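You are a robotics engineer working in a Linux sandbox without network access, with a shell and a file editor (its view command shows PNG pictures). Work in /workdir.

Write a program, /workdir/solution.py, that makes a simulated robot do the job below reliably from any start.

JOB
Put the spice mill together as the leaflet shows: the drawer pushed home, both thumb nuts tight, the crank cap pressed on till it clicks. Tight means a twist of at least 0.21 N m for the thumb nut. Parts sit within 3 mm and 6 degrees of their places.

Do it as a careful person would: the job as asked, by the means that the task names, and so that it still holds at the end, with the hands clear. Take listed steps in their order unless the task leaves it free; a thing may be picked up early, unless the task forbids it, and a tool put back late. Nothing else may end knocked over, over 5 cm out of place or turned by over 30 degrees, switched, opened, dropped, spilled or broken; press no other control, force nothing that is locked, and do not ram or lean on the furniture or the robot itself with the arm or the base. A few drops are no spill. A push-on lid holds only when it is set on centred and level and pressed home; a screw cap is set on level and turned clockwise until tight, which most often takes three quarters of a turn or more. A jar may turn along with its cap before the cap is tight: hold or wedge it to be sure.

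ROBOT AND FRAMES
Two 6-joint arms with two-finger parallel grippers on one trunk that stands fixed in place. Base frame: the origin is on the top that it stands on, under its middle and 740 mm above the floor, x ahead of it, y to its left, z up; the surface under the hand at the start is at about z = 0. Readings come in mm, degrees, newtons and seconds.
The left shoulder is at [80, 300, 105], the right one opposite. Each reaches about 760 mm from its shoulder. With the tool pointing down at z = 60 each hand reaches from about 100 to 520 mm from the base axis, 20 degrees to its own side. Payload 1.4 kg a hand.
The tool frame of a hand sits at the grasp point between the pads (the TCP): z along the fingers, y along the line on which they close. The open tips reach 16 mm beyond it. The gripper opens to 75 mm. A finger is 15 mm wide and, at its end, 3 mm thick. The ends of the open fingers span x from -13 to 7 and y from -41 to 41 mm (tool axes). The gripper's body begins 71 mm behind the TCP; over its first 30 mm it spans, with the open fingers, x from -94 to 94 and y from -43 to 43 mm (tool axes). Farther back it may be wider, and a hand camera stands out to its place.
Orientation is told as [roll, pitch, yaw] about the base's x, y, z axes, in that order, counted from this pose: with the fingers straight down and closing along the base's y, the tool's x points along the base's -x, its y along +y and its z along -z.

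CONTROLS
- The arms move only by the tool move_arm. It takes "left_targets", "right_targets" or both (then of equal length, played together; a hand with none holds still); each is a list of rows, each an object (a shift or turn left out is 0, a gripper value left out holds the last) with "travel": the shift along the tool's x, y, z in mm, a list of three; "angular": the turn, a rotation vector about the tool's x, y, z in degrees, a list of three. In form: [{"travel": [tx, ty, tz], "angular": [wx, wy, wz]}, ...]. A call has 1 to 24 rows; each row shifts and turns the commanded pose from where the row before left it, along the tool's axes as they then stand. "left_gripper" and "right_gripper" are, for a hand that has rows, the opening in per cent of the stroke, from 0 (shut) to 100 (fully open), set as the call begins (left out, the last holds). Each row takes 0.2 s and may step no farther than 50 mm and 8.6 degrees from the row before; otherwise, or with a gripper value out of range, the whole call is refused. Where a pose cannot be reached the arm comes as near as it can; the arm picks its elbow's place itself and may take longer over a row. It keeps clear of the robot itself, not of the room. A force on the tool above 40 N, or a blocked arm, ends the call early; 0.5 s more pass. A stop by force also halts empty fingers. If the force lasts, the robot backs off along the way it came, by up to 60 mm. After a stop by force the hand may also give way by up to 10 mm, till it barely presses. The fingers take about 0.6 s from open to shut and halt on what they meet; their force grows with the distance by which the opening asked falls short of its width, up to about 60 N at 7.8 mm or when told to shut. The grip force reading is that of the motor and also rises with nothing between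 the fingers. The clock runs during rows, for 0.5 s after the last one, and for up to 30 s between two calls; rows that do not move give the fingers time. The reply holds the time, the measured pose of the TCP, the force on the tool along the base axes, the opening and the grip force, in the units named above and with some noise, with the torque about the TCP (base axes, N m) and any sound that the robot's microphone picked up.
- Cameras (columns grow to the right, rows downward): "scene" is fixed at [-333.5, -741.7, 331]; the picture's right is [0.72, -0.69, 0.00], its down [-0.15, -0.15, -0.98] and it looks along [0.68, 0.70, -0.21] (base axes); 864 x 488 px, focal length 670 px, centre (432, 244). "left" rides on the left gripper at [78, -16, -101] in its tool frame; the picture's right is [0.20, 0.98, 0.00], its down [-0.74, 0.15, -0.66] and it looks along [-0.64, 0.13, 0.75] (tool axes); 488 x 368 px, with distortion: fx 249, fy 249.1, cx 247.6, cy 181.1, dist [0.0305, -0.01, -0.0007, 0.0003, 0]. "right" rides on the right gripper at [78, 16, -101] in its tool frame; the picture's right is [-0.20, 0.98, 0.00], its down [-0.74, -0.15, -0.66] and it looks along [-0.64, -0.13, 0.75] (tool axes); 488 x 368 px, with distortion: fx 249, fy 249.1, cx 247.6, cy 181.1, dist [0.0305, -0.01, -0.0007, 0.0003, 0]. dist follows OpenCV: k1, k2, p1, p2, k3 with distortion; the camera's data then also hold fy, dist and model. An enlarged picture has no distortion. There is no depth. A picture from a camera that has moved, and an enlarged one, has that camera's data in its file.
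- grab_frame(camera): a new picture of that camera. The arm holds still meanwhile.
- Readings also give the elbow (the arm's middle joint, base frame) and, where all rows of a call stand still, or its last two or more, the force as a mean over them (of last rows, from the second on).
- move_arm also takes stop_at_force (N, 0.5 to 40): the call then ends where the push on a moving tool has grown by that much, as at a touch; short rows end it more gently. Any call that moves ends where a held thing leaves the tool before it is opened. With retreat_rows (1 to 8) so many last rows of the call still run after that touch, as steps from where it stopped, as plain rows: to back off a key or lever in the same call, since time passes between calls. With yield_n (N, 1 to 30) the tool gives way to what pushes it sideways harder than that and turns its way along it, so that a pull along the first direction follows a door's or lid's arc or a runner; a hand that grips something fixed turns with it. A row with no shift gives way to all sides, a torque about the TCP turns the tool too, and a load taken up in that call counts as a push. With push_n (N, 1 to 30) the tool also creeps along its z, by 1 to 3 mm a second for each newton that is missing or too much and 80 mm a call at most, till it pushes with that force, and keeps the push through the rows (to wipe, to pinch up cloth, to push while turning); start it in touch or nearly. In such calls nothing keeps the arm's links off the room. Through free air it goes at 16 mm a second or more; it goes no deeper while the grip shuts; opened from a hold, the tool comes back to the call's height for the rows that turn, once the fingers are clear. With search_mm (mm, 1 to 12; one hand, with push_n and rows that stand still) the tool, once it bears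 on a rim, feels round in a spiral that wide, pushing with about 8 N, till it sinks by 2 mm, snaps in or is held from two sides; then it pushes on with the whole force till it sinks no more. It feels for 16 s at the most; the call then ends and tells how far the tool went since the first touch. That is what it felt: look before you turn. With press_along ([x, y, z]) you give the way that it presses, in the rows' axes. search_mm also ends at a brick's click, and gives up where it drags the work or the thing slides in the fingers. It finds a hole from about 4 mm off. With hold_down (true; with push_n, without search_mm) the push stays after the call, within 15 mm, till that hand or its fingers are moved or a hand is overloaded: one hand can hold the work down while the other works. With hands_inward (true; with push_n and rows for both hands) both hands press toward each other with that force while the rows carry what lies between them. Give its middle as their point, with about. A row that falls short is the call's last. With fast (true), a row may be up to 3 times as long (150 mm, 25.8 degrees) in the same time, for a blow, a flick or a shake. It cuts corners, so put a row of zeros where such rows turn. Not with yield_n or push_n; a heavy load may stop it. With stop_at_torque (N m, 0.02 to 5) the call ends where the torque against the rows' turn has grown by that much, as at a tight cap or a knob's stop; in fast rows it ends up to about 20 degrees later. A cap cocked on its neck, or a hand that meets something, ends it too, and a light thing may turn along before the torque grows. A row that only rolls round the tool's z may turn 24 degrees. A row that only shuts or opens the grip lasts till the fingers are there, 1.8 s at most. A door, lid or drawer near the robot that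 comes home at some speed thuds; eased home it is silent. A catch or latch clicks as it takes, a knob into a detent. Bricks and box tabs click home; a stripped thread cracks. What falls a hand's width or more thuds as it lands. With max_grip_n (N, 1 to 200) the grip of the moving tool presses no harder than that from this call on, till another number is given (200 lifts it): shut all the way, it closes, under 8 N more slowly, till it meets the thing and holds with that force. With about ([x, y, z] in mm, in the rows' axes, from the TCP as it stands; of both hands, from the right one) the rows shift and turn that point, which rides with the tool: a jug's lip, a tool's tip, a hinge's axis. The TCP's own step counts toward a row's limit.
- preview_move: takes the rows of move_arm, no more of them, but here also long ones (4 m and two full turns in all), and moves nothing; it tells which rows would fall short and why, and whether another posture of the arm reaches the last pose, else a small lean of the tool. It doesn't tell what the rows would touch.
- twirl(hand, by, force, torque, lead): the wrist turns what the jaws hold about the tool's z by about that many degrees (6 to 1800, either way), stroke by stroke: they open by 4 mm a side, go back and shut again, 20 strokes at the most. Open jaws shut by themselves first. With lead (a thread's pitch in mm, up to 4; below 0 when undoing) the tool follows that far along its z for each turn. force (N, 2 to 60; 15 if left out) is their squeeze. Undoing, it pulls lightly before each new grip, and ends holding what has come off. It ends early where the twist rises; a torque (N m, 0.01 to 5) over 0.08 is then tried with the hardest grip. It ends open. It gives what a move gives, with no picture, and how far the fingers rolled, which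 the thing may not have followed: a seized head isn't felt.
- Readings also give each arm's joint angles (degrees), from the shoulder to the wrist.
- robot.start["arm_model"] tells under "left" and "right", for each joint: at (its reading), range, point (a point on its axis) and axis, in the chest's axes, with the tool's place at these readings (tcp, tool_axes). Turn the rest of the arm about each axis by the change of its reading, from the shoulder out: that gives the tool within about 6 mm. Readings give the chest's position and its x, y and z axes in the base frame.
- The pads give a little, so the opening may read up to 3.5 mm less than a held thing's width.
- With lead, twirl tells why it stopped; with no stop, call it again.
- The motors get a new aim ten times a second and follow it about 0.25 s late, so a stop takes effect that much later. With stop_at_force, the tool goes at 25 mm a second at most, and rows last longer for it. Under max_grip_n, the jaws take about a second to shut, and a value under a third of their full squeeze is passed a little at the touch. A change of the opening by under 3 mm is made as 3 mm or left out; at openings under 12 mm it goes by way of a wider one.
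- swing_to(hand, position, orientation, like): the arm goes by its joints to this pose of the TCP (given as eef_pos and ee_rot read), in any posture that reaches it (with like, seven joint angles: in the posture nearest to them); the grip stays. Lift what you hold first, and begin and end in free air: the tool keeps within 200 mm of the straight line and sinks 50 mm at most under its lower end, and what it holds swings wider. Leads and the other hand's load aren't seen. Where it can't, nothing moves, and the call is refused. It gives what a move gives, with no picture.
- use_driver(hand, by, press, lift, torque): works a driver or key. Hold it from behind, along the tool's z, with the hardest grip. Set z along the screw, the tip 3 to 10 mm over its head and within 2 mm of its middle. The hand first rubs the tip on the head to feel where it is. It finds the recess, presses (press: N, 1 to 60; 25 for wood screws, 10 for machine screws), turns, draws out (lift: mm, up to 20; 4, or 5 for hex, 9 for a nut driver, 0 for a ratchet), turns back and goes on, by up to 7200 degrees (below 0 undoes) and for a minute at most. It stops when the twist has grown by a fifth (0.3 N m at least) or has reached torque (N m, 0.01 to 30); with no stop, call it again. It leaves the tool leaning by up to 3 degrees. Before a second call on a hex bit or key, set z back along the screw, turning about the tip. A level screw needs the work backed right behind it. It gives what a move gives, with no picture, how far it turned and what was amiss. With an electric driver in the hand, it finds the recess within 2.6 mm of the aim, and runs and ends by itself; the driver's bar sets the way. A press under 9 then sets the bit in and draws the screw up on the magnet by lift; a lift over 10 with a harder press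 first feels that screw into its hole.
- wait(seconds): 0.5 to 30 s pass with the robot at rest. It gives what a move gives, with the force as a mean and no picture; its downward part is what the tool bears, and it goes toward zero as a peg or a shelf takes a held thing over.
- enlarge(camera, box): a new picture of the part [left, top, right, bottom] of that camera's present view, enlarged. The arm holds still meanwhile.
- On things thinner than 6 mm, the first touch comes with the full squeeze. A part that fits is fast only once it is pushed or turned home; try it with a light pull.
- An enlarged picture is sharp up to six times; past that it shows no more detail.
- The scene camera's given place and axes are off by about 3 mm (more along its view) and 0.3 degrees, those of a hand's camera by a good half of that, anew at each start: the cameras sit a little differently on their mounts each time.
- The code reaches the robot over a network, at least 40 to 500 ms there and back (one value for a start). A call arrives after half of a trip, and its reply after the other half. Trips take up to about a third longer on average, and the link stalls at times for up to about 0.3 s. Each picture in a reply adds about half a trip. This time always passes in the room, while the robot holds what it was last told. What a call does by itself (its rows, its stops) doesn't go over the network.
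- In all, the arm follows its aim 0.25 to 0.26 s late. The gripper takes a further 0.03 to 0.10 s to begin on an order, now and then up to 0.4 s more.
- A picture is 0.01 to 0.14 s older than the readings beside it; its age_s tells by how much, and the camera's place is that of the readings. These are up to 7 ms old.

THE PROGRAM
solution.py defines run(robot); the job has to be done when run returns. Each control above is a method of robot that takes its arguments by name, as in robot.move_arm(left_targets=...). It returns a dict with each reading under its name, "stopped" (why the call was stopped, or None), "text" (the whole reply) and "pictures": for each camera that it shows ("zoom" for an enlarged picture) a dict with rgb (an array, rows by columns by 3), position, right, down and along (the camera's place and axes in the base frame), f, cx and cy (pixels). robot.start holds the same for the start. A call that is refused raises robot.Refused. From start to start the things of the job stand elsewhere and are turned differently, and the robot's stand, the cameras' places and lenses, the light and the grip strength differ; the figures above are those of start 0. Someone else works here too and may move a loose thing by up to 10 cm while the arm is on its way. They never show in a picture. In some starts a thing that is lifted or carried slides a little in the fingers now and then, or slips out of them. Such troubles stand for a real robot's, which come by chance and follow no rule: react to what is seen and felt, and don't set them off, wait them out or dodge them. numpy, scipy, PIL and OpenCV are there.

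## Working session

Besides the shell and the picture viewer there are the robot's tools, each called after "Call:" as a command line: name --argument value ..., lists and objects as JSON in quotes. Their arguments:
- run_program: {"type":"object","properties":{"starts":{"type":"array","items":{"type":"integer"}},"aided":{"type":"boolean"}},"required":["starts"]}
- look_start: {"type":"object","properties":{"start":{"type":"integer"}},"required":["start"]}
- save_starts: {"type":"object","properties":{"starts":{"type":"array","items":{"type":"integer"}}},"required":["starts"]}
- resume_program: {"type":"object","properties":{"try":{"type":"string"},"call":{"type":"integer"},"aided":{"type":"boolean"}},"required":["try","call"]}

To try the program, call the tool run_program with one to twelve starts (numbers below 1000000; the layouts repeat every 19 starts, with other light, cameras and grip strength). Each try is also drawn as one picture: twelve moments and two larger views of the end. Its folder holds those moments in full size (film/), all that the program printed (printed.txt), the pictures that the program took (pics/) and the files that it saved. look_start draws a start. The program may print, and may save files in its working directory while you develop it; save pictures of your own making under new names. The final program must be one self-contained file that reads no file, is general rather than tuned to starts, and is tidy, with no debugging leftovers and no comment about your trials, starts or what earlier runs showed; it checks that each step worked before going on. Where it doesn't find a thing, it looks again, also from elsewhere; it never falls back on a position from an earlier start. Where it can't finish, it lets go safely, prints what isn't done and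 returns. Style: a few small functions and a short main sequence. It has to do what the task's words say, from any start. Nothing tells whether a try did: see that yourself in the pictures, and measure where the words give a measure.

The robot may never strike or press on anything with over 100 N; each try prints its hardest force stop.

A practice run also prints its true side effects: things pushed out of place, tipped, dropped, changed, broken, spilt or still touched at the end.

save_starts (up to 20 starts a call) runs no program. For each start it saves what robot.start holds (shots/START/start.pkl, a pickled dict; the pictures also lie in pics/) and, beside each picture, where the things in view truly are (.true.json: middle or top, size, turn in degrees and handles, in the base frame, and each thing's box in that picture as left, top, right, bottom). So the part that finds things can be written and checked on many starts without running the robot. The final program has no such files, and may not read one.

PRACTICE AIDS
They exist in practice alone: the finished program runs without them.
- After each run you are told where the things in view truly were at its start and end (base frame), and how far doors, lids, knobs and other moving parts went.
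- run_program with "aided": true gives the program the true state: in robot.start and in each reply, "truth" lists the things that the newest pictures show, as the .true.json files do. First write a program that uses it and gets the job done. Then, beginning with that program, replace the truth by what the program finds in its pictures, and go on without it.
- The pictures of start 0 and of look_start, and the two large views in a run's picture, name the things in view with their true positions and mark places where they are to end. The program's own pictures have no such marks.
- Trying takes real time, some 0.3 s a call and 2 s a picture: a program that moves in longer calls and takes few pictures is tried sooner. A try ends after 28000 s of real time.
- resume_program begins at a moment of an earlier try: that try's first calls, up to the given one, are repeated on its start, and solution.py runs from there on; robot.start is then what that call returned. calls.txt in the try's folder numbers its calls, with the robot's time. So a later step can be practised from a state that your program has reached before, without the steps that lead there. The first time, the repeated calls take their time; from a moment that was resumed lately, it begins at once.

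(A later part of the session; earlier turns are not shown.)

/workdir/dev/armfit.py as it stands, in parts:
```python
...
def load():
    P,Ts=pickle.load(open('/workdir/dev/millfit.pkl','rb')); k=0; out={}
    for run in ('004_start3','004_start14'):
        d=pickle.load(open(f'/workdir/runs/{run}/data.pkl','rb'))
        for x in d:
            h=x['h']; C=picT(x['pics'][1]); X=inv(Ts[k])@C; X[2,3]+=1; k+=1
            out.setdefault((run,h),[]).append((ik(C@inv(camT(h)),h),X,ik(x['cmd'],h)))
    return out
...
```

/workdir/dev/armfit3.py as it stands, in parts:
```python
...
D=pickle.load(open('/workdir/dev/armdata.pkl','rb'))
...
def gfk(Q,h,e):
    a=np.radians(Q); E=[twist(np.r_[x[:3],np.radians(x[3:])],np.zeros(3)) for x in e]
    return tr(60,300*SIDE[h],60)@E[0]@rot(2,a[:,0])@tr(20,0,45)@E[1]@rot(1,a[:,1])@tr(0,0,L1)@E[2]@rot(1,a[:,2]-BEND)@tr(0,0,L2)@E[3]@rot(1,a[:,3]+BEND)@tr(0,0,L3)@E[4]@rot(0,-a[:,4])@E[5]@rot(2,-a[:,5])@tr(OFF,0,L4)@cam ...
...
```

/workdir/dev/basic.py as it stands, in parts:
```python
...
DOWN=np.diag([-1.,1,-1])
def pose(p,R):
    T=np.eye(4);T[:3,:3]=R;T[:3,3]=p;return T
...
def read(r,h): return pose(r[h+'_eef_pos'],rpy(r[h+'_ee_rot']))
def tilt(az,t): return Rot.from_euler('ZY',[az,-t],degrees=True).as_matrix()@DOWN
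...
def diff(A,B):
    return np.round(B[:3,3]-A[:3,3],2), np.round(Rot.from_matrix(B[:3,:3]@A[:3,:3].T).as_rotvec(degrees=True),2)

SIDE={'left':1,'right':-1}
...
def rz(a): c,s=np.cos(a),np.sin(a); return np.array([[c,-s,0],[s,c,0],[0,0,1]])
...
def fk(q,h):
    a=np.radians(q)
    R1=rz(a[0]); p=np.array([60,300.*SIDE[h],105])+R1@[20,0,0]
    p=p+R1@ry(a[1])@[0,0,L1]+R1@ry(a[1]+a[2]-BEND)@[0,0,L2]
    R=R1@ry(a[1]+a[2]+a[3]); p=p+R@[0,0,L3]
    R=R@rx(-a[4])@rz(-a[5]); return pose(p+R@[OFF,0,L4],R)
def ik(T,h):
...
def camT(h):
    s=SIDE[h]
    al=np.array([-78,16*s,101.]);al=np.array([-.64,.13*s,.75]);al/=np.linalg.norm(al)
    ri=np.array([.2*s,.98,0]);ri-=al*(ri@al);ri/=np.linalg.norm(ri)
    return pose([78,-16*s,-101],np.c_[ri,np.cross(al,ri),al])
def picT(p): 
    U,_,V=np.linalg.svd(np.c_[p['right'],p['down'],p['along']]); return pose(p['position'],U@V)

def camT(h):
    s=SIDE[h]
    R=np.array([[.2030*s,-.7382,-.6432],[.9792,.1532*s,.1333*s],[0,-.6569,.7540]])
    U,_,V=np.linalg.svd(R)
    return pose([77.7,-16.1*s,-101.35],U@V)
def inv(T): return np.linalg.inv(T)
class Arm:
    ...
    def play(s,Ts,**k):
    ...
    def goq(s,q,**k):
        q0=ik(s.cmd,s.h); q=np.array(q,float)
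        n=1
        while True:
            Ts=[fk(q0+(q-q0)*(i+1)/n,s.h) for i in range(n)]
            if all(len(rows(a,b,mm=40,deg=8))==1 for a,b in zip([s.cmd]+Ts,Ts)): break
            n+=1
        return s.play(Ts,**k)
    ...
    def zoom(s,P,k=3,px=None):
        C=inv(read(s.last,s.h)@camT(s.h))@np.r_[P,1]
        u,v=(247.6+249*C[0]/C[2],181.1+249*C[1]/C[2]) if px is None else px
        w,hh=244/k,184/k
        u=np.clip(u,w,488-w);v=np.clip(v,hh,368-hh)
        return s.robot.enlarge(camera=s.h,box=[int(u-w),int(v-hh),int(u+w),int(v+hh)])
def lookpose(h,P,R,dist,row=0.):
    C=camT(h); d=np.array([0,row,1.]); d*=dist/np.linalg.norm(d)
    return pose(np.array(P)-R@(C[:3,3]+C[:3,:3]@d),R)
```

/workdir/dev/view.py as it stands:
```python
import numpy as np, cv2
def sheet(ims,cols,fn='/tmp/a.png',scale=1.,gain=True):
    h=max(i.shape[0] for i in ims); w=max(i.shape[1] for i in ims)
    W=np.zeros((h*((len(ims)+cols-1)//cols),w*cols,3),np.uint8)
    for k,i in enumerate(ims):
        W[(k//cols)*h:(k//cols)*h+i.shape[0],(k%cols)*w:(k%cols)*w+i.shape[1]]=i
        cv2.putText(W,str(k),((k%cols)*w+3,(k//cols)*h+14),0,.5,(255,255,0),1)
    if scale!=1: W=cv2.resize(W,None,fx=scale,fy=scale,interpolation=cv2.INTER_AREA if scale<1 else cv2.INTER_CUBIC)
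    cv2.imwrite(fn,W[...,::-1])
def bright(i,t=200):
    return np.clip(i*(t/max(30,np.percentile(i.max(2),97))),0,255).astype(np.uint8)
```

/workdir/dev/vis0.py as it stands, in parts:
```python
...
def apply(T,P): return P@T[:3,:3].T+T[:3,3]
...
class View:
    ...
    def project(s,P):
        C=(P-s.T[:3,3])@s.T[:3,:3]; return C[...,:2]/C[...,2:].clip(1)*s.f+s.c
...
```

```bash
cd /workdir
cat > solution.py <<'E'
import sys
sys.path.insert(0,'/workdir/dev')
from basic import *
np.set_printoptions(precision=2,suppress=True,linewidth=160)
def run(robot):
    h='right'; a=Arm(robot,h); rng=np.random.default_rng(0)
    def swing(T):
        r=robot.swing_to(hand=h,position=T[:3,3].tolist(),orientation=Rot.from_matrix(T[:3,:3]@DOWN).as_euler('xyz',degrees=True).tolist())
        a.cmd=T; a.last=r; print('swing',r['clock'],*diff(T,read(r,h)),ik(read(r,h),h)-ik(T,h)); return r
    data=[]
    for roll,g in ((0,100),(90,100),(-90,100),(0,0)):
        T=pose([400,-250,420],tilt(10,70)@rz(np.radians(roll)))
        swing(T); r=a.play([T]*4,right_gripper=g); print(r['right_finger_gap'],*diff(T,read(r,h)))
        s=robot.start['pictures']['scene']; C=inv(picT(s))@T@[-20,0,-70,1]; u,v=s['cx']+s['f']*C[0]/C[2],s['cy']+s['f']*C[1]/C[2]
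        z=robot.enlarge(camera='scene',box=[int(u-130),int(v-100),int(u+130),int(v+100)])
        data.append((r,z['pictures']['zoom'],robot.grab_frame(camera=h)['pictures'][h]))
    pickle.dump(data,open('data.pkl','wb'))
    log=[]
    for P in ([300,-150,230],[400,-100,250]):
        T=pose(P,tilt(40,40)); swing(T); q0=ik(T,h)
        for i in range(40):
            q=q0+rng.normal(size=6)*rng.choice([.3,.6,2]); r=a.goq(q); log.append(('plain',q,ik(read(r,h),h)))
        for amp in (1.,.7):
          for i in range(8):
            q=q0+rng.normal(size=6)
            r=a.play([fk(q+amp*s,h) for s in (1,1,-.8,-.8,.64,.64,-.5,-.5,.38,.38,-.27,-.27,.17,-.1,0)]); log.append(('dither',q,ik(read(r,h),h))); print(amp,log[-1][2]-q,diff(fk(q,h),read(r,h))[0])
    pickle.dump(log,open('log.pkl','wb'))
E
```

```text
(no output)
```

Call:
run_program --starts '[3]'

```text
start 3: the program ran to its end; ended at 218 s after 130 calls; force stops 0; side effects: none; picture: runs/006_start3/film.png
truly, at the start (base frame, mm): spice drawer middle [311.0, 249.0, 35.0], turned -173.0 degrees; brass bush middle [244.0, 164.0, 21.0], turned 32.0 degrees; burr shaft middle [504.0, 207.0, 78.0], turned 145.0 degrees; ring burr middle [454.0, 339.0, 31.0], turned 116.0 degrees; copper hopper middle [358.0, 142.0, 36.0], turned 109.0 degrees; black pillar middle [465.0, -374.0, 48.0], turned -90.0 degrees; black pillar middle [465.0, -434.0, 48.0], turned -90.0 degrees; bridge bar middle [265.0, -325.0, 24.0], turned -90.0 degrees; white spacer middle [365.0, -446.0, 19.0], turned 159.0 degrees; red grind ring middle [216.0, -303.0, 15.0], turned -52.0 degrees; mill crank middle [400.0, -314.0, 41.0], turned -90.0 degrees; thumb nut middle [479.0, -247.0, 19.0], turned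 161.0 degrees; thumb nut middle [447.0, -298.0, 19.0], turned -18.0 degrees; red crank cap middle [308.0, -456.0, 21.0], turned 112.0 degrees; cream burr board middle [368.0, 251.0, 14.0], turned -87.0 degrees; cream parts board middle [365.0, -355.0, 13.0], turned -90.0 degrees
truly, at the end (base frame, mm): spice drawer middle [311.0, 249.0, 35.0], turned -173.0 degrees; brass bush middle [244.0, 164.0, 21.0], turned 32.0 degrees; burr shaft middle [504.0, 207.0, 78.0], turned 145.0 degrees; ring burr middle [454.0, 339.0, 31.0], turned 116.0 degrees; copper hopper middle [358.0, 142.0, 36.0], turned 109.0 degrees; black pillar middle [465.0, -374.0, 48.0], turned -90.0 degrees; black pillar middle [465.0, -434.0, 48.0], turned -90.0 degrees; bridge bar middle [265.0, -325.0, 24.0], turned -90.0 degrees; white spacer middle [365.0, -446.0, 19.0], turned 159.0 degrees; red grind ring middle [216.0, -303.0, 15.0], turned -52.0 degrees; mill crank middle [400.0, -314.0, 41.0], turned -90.0 degrees; thumb nut middle [479.0, -247.0, 19.0], turned 161.0 degrees; thumb nut middle [447.0, -298.0, 19.0], turned -18.0 degrees; red crank cap middle [308.0, -456.0, 21.0], turned 112.0 degrees; cream burr board middle [368.0, 251.0, 14.0], turned -87.0 degrees; mill body middle [371.0, -40.0, 87.0], turned -90.0 degrees
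0.62  0.1 ] [ 0.49  0.46 -0.76  0.97 -0.57  0.41]
75.1 [ 0.3  1.1 -1.3] [-0.52  0.62  0.1 ]
swing 9.4 [ 1.  -0.6 -1.1] [ 0.33  0.46 -0.2 ] [-0.26  0.37 -0.41  0.43  0.22 -0.42]
75.1 [ 1.  -0.5 -1.1] [ 0.33  0.46 -0.2 ]
swing 13.1 [-0.1  1.  -1.7] [-0.58 -0.21  0.01] [ 0.57 -0.44  0.97 -0.66 -0.74  0.38]
0.0 [-0.1  0.3 -0.2] [-0.3  -0.06  0.05]
swing 17.0 [ 4.3 -0.1  4.6] [ 0.57 -0.69 -0.6 ] [-0.5   0.27 -0.82 -0.36  0.07 -0.18]
1.0 [ 0.18  0.05  0.07  0.05 -0.31 -0.13] [-0.25 -0.03 -0.87]
1.0 [-0.13  0.13 -0.13 -0.06  0.18  0.01] [0.77 0.23 0.4 ]
1.0 [ 0.05  0.    0.13 -0.02  0.03 -0.03] [-0.32  0.24 -0.75]
1.0 [-0.05  0.1   0.15  0.05  0.02  0.06] [-0.17 -0.33 -1.47]
1.0 [ 0.03  0.1  -0.01  0.02 -0.   -0.05] [ 0.07  0.23 -0.49]
1.0 [-0.26  0.06  0.04  0.03  0.23  0.16] [ 0.33 -0.61 -0.52]
1.0 [-0.03 -0.02  0.25 -0.21  0.12  0.05] [ 0.08  0.24 -1.02]
1.0 [ 0.07 -0.01  0.21  0.07 -0.02 -0.01] [-0.7  -0.09 -1.4 ]
0.7 [ 0.12  0.1   0.19  0.06 -0.04 -0.09] [-0.66  0.27 -1.77]
0.7 [-0.    0.13  0.18 -0.04  0.07 -0.09] [-0.08  0.25 -1.65]
0.7 [ 0.18 -0.04  0.21  0.09 -0.08 -0.11] [-1.13  0.21 -1.35]
0.7 [ 0.18 -0.11  0.31 -0.3  -0.06 -0.16] [-0.29  0.79 -0.78]
0.7 [ 0.16 -0.2   0.25 -0.21 -0.01  0.04] [-0.55  0.51 -0.21]
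0.7 [-0.12  0.15  0.21 -0.06  0.16 -0.01] [ 0.23 -0.02 -1.83]
0.7 [-0.02  0.05  0.31 -0.09  0.06 -0.06] [-0.23  0.01 -1.98]
0.7 [ 0.03 -0.17  0.46 -0.11  0.08  0.01] [-1.09 -0.17 -1.82]
swing 118.1 [-1.2 -1.2  0.6] [ 0.49 -0.11 -0.44] [-0.17 -0.7   0.82 -0.51  0.12 -0.45]
1.0 [ 0.02  0.05  0.21 -0.14 -0.05 -0.1 ] [ 0.2   0.2  -1.37]
1.0 [ 0.02  0.09  0.11 -0.19 -0.12  0.02] [ 0.74  0.17 -0.88]
1.0 [-0.02 -0.04 -0.13  0.17 -0.08 -0.  ] [-0.23 -0.57  0.64]
1.0 [-0.11 -0.02  0.2  -0.06 -0.05 -0.08] [ 0.22 -0.84 -0.95]
1.0 [ 0.06  0.02 -0.07  0.24 -0.09 -0.04] [-0.7  -0.2  -0.21]
1.0 [-0.13 -0.17  0.33 -0.14  0.03  0.01] [-0.13 -0.95 -0.66]
1.0 [-0.01  0.07  0.36 -0.02 -0.06  0.06] [-0.32 -0.5  -2.58]
1.0 [-0.05 -0.08  0.17  0.06  0.07  0.07] [-0.56 -0.53 -0.68]
0.7 [ 0.04  0.2   0.17 -0.04 -0.15  0.05] [ 0.43  0.03 -2.26]
0.7 [ 0.03 -0.11  0.05 -0.05 -0.17  0.16] [ 0.05 -0.42  0.45]
0.7 [ 0.03 -0.23  0.34 -0.08 -0.03  0.15] [-0.84 -0.46 -0.42]
0.7 [-0.06  0.2   0.14  0.04  0.03  0.11] [ 0.23 -0.34 -2.25]
0.7 [-0.   -0.15  0.44 -0.27 -0.03  0.03] [-0.19 -0.27 -1.15]
0.7 [-0.03  0.06  0.36 -0.19  0.04 -0.04] [ 0.02 -0.07 -2.2 ]
0.7 [-0.04 -0.11  0.31 -0.12 -0.01  0.01] [-0.28 -0.49 -0.97]
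0.7 [ 0.01  0.04  0.4  -0.25  0.03  0.15] [ 0.12  0.16 -2.2 ]
```

```bash
cd /workdir; cat > /tmp/t.py <<'E'
import sys; sys.path.insert(0,'dev')
from vis0 import *
from view import *
np.set_printoptions(precision=2,suppress=True,linewidth=160)
log=pickle.load(open('runs/006_start3/log.pkl','rb'))
W=np.full((600,1200,3),255,np.uint8)
for j in range(6):
    ox,oy=200+400*(j%3),150+300*(j//3)
    cv2.line(W,(ox-190,oy),(ox+190,oy),(200,200,200)); cv2.line(W,(ox,oy-140),(ox,oy+140),(200,200,200))
    for k in (-.5,.5): cv2.line(W,(ox-190,int(oy+k*150)),(ox+190,int(oy+k*150)),(230,230,230))
    for i in range(1,len(log)):
        if log[i][0]!='plain' or i==56: continue
        x=log[i][1][j]-log[i-1][2][j]; y=log[i][1][j]-log[i][2][j]
        cv2.circle(W,(int(ox+np.clip(x,-3,3)*60),int(oy-y*150)),2,(255,0,0) if i<56 else (0,0,255),-1)
cv2.imwrite('/tmp/b.png',W)
d=pickle.load(open('runs/006_start3/data.pkl','rb')); ims=[]
for r,p,own in d:
    ims.append((255*(p['rgb']/255.)**.55).astype(np.uint8))
sheet(ims,2)
E
python3 /tmp/t.py
```

```text
(no output)
```

View /tmp/a.png

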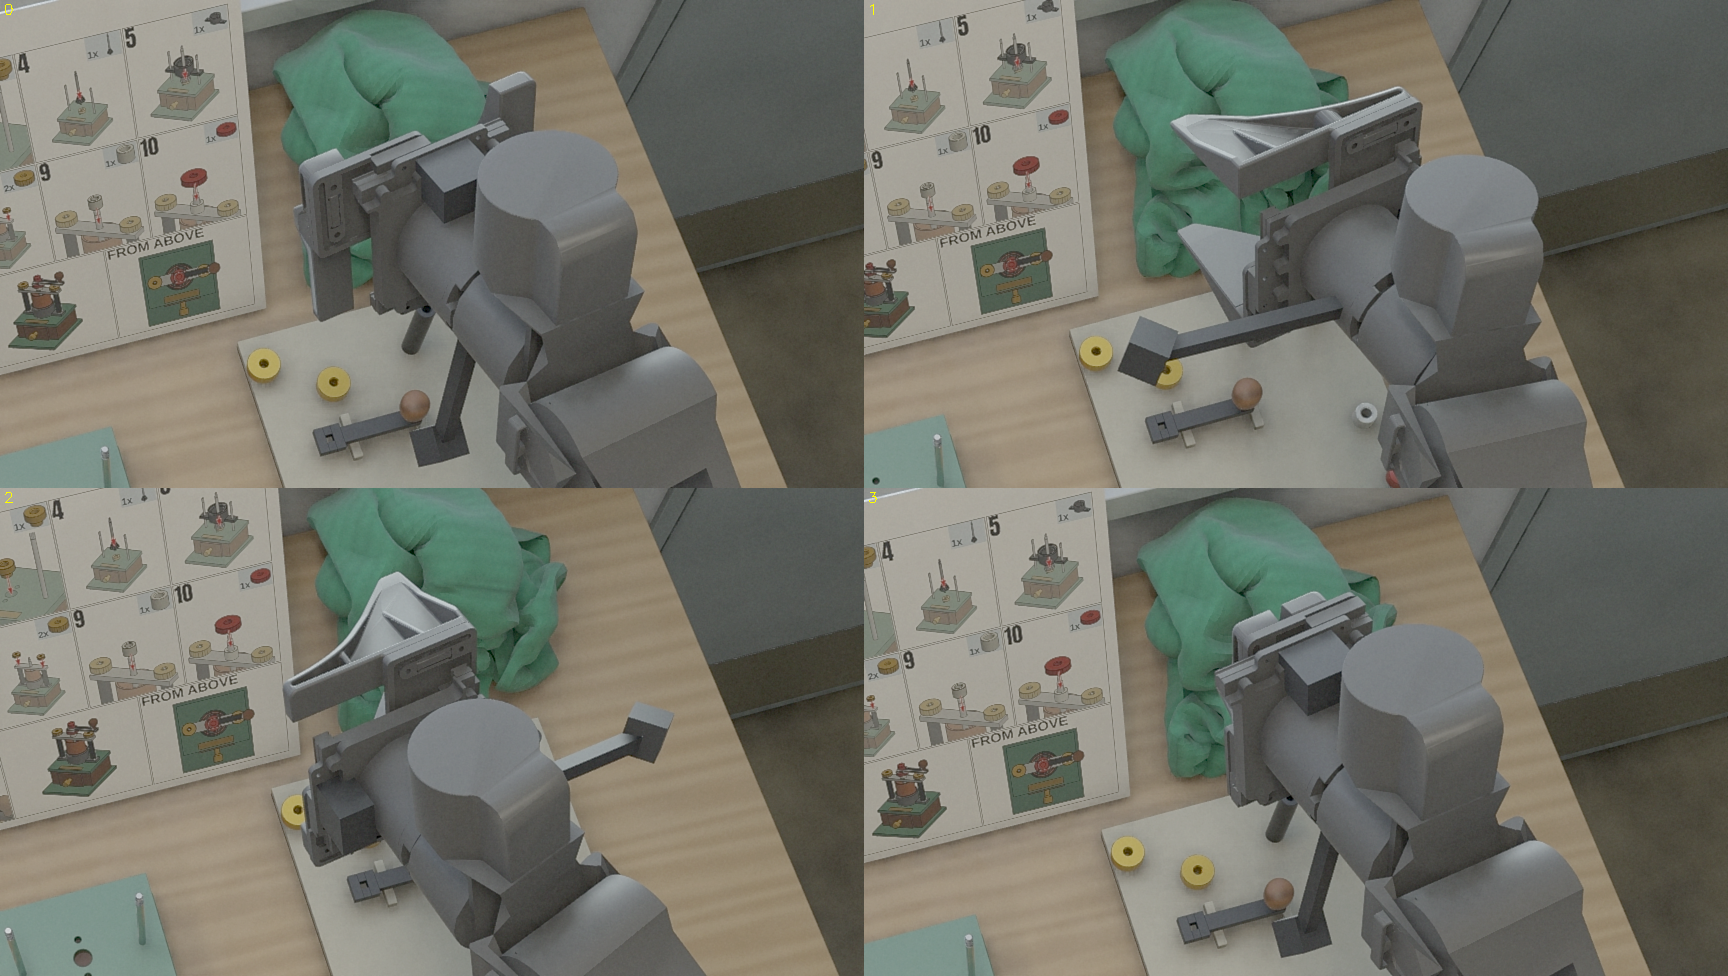

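View /tmp/b.png

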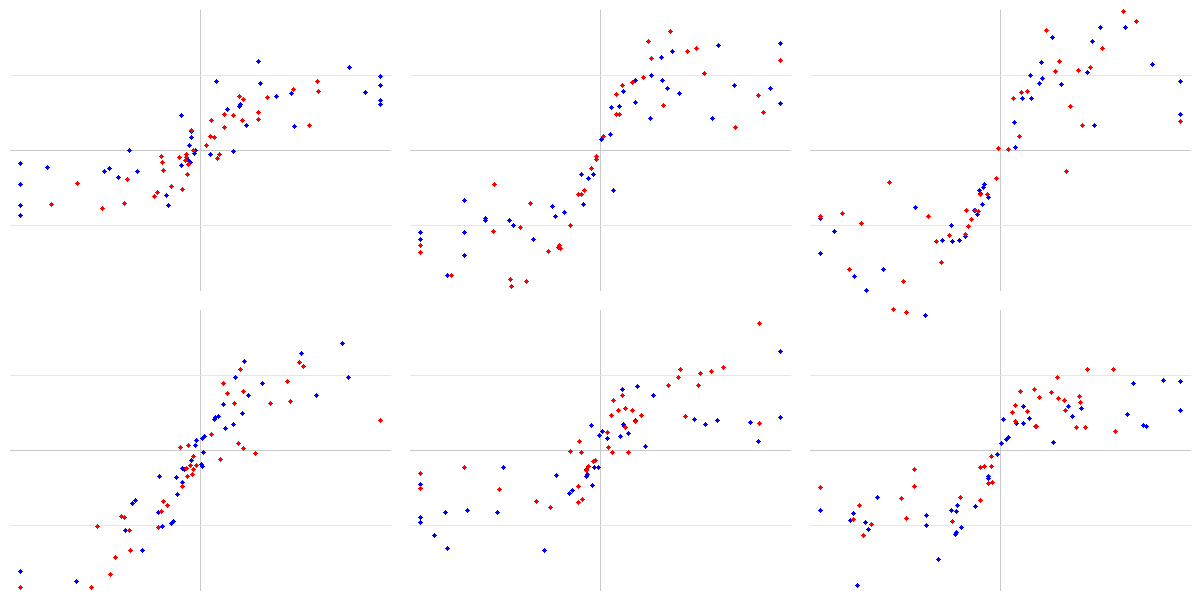

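```bash
cd /workdir; cat > solution.py <<'E'
import sys
sys.path.insert(0,'/workdir/dev')
from basic import *
np.set_printoptions(precision=2,suppress=True,linewidth=160)
def run(robot):
    A={h:Arm(robot,h) for h in SIDE}
    def swing(h,T):
        r=robot.swing_to(hand=h,position=T[:3,3].tolist(),orientation=Rot.from_matrix(T[:3,:3]@DOWN).as_euler('xyz',degrees=True).tolist())
        A[h].cmd=T; A[h].last=r; return r
    P=np.array([330,-250,300.])
    swing('left',lookpose('left',P+[-40,0,30],tilt(-75,62),400,-.35))
    data=[]
    for roll,t,g in ((0,50,100),(-90,50,100),(90,50,100),(0,50,0)):
        T=pose(P,tilt(0,t)@rz(np.radians(roll)))
        swing('right',T); r=A['right'].play([T]*4,right_gripper=g)
        z=A['left'].zoom((T@[-10,0,-70,1])[:3],2.2)
        data.append((r,z['pictures']['zoom'],robot.grab_frame(camera='right')['pictures']['right'],A['right'].zoom(0,3,(247,170))['pictures']['zoom']))
    pickle.dump(data,open('data.pkl','wb'))
E
```

```text
(no output)
```

Call:
run_program --starts '[14]'

```text
start 14: the program crashed; ended at 4 s after 5 calls; force stops 0; side effects: none; picture: runs/007_start14/film.png
truly, at the start (base frame, mm): spice drawer middle [293.0, 292.0, 35.0], turned -112.0 degrees; burr shaft middle [426.0, 198.0, 78.0], turned -76.0 degrees; ring burr middle [454.0, 366.0, 31.0], turned -85.0 degrees; copper hopper middle [347.0, 142.0, 32.0], turned -116.0 degrees; black pillar middle [468.0, -364.0, 48.0], turned -92.0 degrees; black pillar middle [466.0, -424.0, 48.0], turned -92.0 degrees; bridge bar middle [270.0, -306.0, 24.0], turned -92.0 degrees; white spacer middle [365.0, -386.0, 19.0], turned 132.0 degrees; red grind ring middle [168.0, -406.0, 5.0], turned 165.0 degrees; mill crank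 middle [405.0, -302.0, 41.0], turned -92.0 degrees; thumb nut middle [436.0, -225.0, 19.0], turned -60.0 degrees; thumb nut middle [481.0, -327.0, 19.0], turned 107.0 degrees; red crank cap middle [490.0, -257.0, 21.0], turned 100.0 degrees; cream burr board middle [377.0, 276.0, 14.0], turned -90.0 degrees; cream parts board middle [369.0, -340.0, 13.0], turned -92.0 degrees; mill body middle [371.0, -40.0, 87.0], turned -90.0 degrees
truly, at the end (base frame, mm): spice drawer middle [293.0, 292.0, 35.0], turned -112.0 degrees; brass bush middle [200.0, 162.0, 9.0], turned 55.0 degrees; burr shaft middle [426.0, 198.0, 78.0], turned -76.0 degrees; ring burr middle [454.0, 366.0, 31.0], turned -85.0 degrees; copper hopper middle [347.0, 142.0, 32.0], turned -116.0 degrees; black pillar middle [468.0, -364.0, 48.0], turned -92.0 degrees; black pillar middle [466.0, -424.0, 48.0], turned -92.0 degrees; bridge bar middle [270.0, -306.0, 24.0], turned -92.0 degrees; white spacer middle [365.0, -386.0, 19.0], turned 132.0 degrees; red grind ring middle [168.0, -406.0, 5.0], turned 165.0 degrees; mill crank middle [405.0, -302.0, 41.0], turned -92.0 degrees; thumb nut middle [436.0, -225.0, 19.0], turned -60.0 degrees; thumb nut middle [481.0, -327.0, 19.0], turned 107.0 degrees; red crank cap middle [490.0, -257.0, 21.0], turned 100.0 degrees; cream parts board middle [369.0, -340.0, 13.0], turned -92.0 degrees; mill body middle [371.0, -40.0, 87.0], turned -90.0 degrees
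Traceback (most recent call last):
  File "solution.py", line 17, in run
    data.append((r,z['pictures']['zoom'],robot.grab_frame(camera='right')['pictures']['right'],A['right'].zoom(0,3,(247,170))['pictures']['zoom']))
                                                                                               ~~~~~~~~~~~~~~~^^^^^^^^^^^^^^^
  File "/workdir/dev/basic.py", line 84, in zoom
    C=inv(read(s.last,s.h)@camT(s.h))@np.r_[P,1]
      ~~~~~~~~~~~~~~~~~~~~~~~~~~~~~~~^~~~~~~~~~~
ValueError: matmul: Input operand 1 has a mismatch in its core dimension 0, with gufunc signature (n?,k),(k,m?)->(n?,m?) (size 2 is different from 4)
```

```bash
cd /workdir; cat > /tmp/t.py <<'E'
import sys; sys.path.insert(0,'dev')
from vis0 import *
from view import *
d=pickle.load(open('runs/007_start14/data.pkl','rb')); ims=[]
g=lambda p:(255*(p['rgb']/255.)**.55).astype(np.uint8)
sheet([g(x[1]) for x in d]+[g(d[0][2]),g(d[3][2]),g(d[0][3]),g(d[3][3])],4,scale=1)
E
python3 /tmp/t.py
```

```text
Traceback (most recent call last):
  File "/tmp/t.py", line 4, in <module>
    d=pickle.load(open('runs/007_start14/data.pkl','rb')); ims=[]
                  ~~~~^^^^^^^^^^^^^^^^^^^^^^^^^^^^^^^^^^
FileNotFoundError: [Errno 2] No such file or directory: 'runs/007_start14/data.pkl'
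```

View /tmp/a.png

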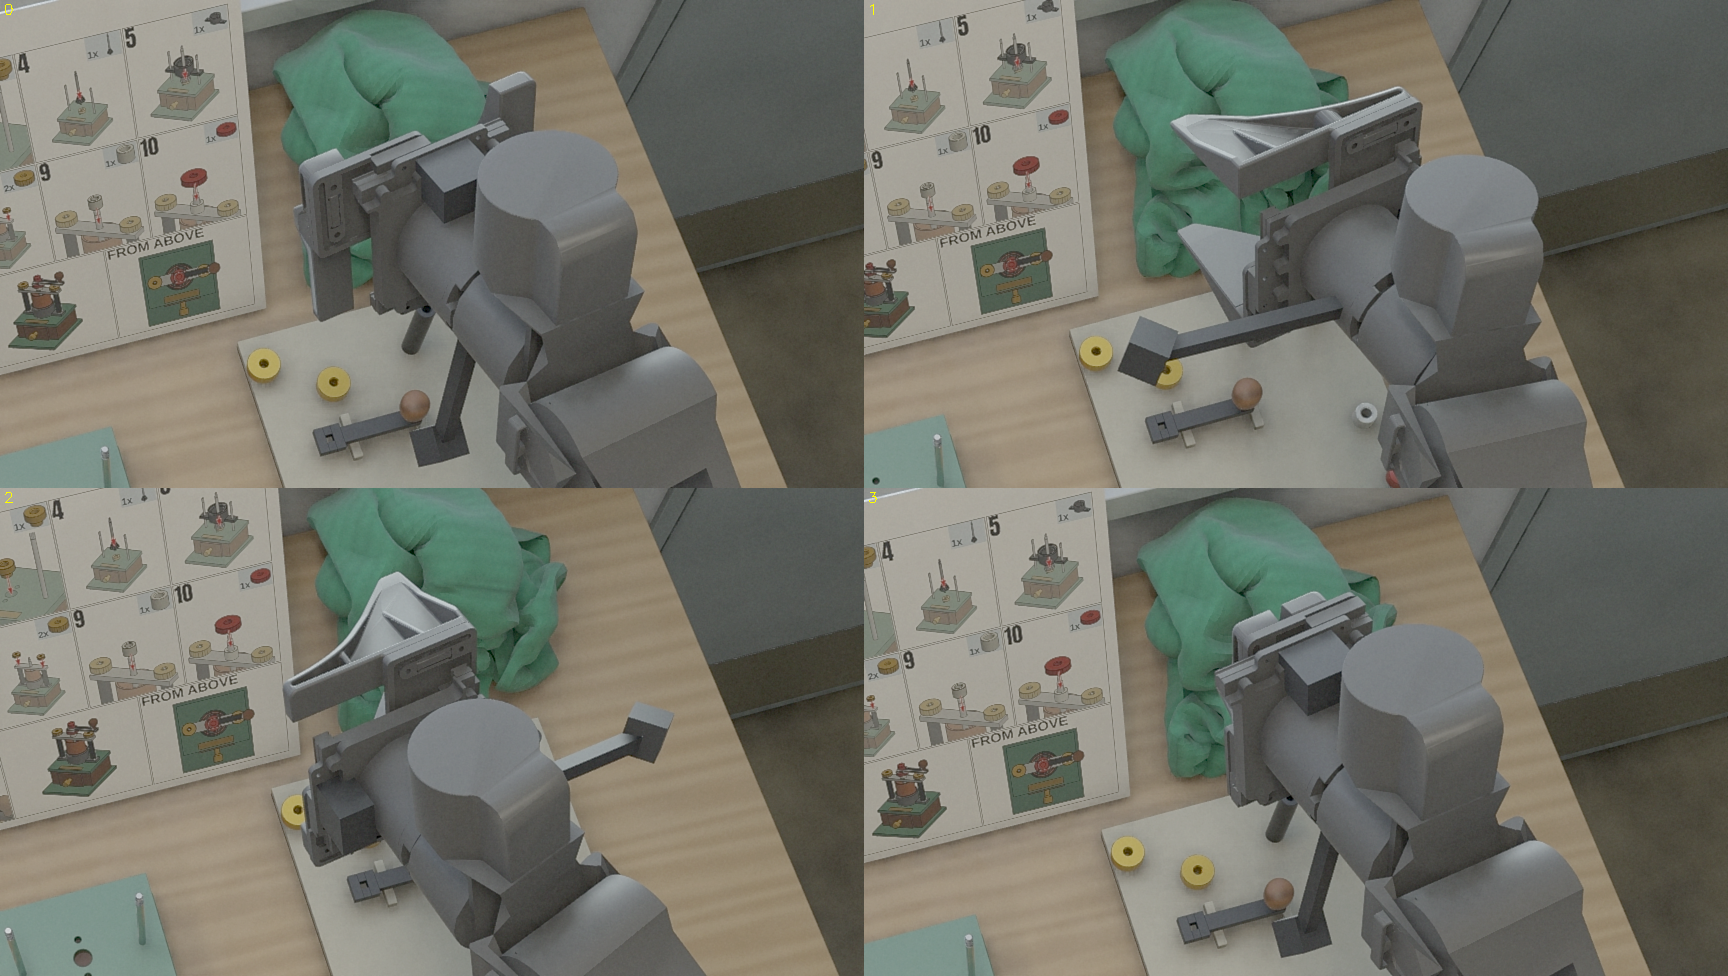

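```bash
cd /workdir; sed -i 's/zoom(0,3,(247,170))/zoom(P,3,(247,170))/' solution.py; sed -i 's/007_start14/008_start14/' /tmp/t.py
```

```text
(no output)
```

Call:
run_program --starts '[14]'

```text
start 14: the program ran to its end; ended at 14 s after 21 calls; force stops 0; side effects: none; picture: runs/008_start14/film.png
truly, at the start (base frame, mm): spice drawer middle [293.0, 292.0, 35.0], turned -112.0 degrees; burr shaft middle [426.0, 198.0, 78.0], turned -76.0 degrees; ring burr middle [454.0, 366.0, 31.0], turned -85.0 degrees; copper hopper middle [347.0, 142.0, 32.0], turned -116.0 degrees; black pillar middle [468.0, -364.0, 48.0], turned -92.0 degrees; black pillar middle [466.0, -424.0, 48.0], turned -92.0 degrees; bridge bar middle [270.0, -306.0, 24.0], turned -92.0 degrees; white spacer middle [365.0, -386.0, 19.0], turned 132.0 degrees; red grind ring middle [168.0, -406.0, 5.0], turned 165.0 degrees; mill crank middle [405.0, -302.0, 41.0], turned -92.0 degrees; thumb nut middle [436.0, -225.0, 19.0], turned -60.0 degrees; thumb nut middle [481.0, -327.0, 19.0], turned 107.0 degrees; red crank cap middle [490.0, -257.0, 21.0], turned 100.0 degrees; cream burr board middle [377.0, 276.0, 14.0], turned -90.0 degrees; cream parts board middle [369.0, -340.0, 13.0], turned -92.0 degrees; mill body middle [371.0, -40.0, 87.0], turned -90.0 degrees
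truly, at the end (base frame, mm): spice drawer middle [293.0, 292.0, 35.0], turned -112.0 degrees; brass bush middle [200.0, 162.0, 9.0], turned 55.0 degrees; burr shaft middle [426.0, 198.0, 78.0], turned -76.0 degrees; ring burr middle [454.0, 366.0, 31.0], turned -85.0 degrees; copper hopper middle [347.0, 142.0, 32.0], turned -116.0 degrees; black pillar middle [468.0, -364.0, 48.0], turned -92.0 degrees; black pillar middle [466.0, -424.0, 48.0], turned -92.0 degrees; bridge bar middle [270.0, -306.0, 24.0], turned -92.0 degrees; white spacer middle [365.0, -386.0, 19.0], turned 132.0 degrees; red grind ring middle [168.0, -406.0, 5.0], turned 165.0 degrees; mill crank middle [405.0, -302.0, 41.0], turned -92.0 degrees; thumb nut middle [436.0, -225.0, 19.0], turned -60.0 degrees; thumb nut middle [481.0, -327.0, 19.0], turned 107.0 degrees; red crank cap middle [490.0, -257.0, 21.0], turned 100.0 degrees; cream parts board middle [369.0, -340.0, 13.0], turned -92.0 degrees; mill body middle [371.0, -40.0, 87.0], turned -90.0 degrees
```

```bash
cd /workdir; python3 /tmp/t.py
```

```text
(no output)
```

View /tmp/a.png

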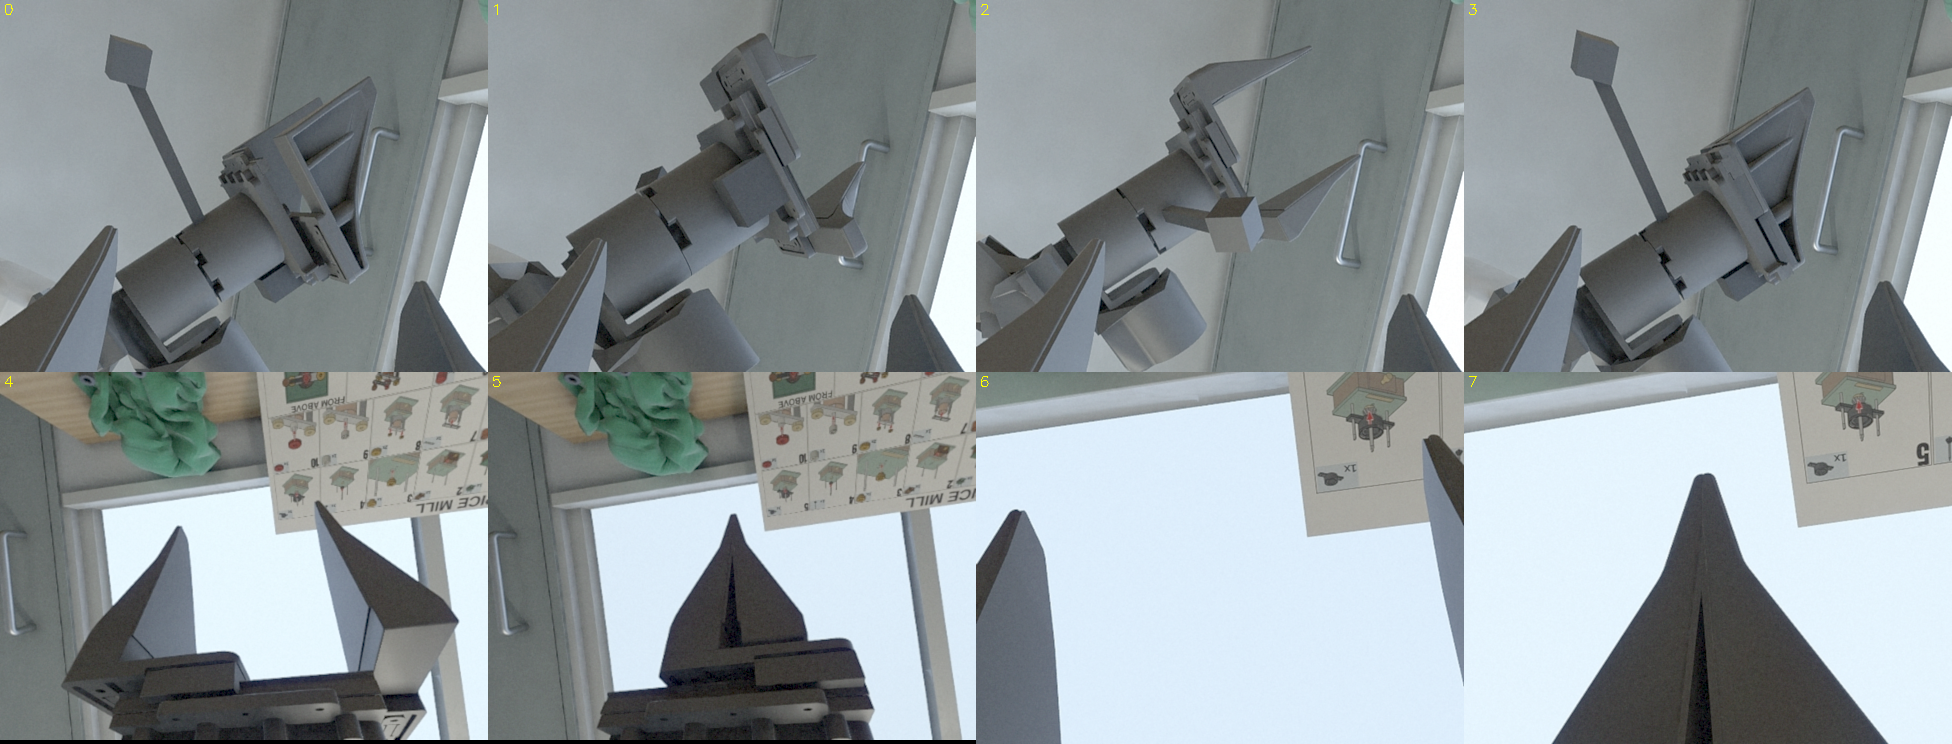

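```bash
cd /workdir; cat > dev/cal0.py <<'E'
from armfit import *
exec(open('/workdir/dev/armfit3.py').read().split('for (run,h)')[0].split('\n',1)[1])
def calib(run,h):
    L=D[(run,h)]; Q=np.array([l[0] for l in L]); X=np.array([l[1] for l in L]); M=pose([387.5,-40,0],np.eye(3))
    sg=np.tile([1]*3+[1.5]*3,(7,1)); sg[6]=[1.5]*3+[.2]*3; sg[0,:3]=8; sig=sg.ravel()
    def res(p):
        E=inv(gfk(Q,h,p.reshape(7,6)))@M@X
        return np.r_[np.c_[E[:,:3,3],Rot.from_matrix(E[:,:3,:3]).as_rotvec(degrees=True)*4].ravel(),p/sig*.4]
    e=least_squares(res,np.zeros(42),loss='soft_l1').x.reshape(7,6)
    return lambda C:gfk(ik(C@inv(camT(h)),h)[None],h,e)[0]
E
cat > /tmp/t.py <<'E'
import sys; sys.path.insert(0,'dev')
from cal0 import *
from view import *
cl,cr=calib('004_start14','left'),calib('004_start14','right')
d=pickle.load(open('runs/008_start14/data.pkl','rb')); ims=[]
for k,ax,val in ((3,1,0),(2,0,-3),(1,0,-80)):
    r,p,own,_=d[k]; v=View(p); v.T=cl(v.T); T=cr(picT(own))@inv(camT('right'))
    a,z=np.meshgrid(np.arange(-130,110,.4),np.arange(-230,30,.4))
    P=np.stack([a,np.full_like(a,val),z] if ax==1 else [np.full_like(a,val),a,z],-1)
    im=cv2.remap((255*(v.rgb/255.)**.55).astype(np.uint8),v.project(apply(T,P)).astype(np.float32),None,cv2.INTER_CUBIC)
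    for g in range(-120,110,20): im[:,int((g+130)/.4)][::3]=(255,0,0); cv2.putText(im,str(g),(int((g+130)/.4)-10,28),0,.35,(0,0,255))
    for g in range(-220,30,20): im[int((g+230)/.4)][::3]=(255,0,0); cv2.putText(im,str(g),(0,int((g+230)/.4)),0,.35,(0,0,255))
    ims.append(im); print(apply(inv(T),v.T[:3,3]))
sheet(ims,3)
E
python3 /tmp/t.py
```

```text
[  40.63  376.13 -183.42]
[ 373.74  -36.21 -181.61]
[-375.31   43.   -185.5 ]
```

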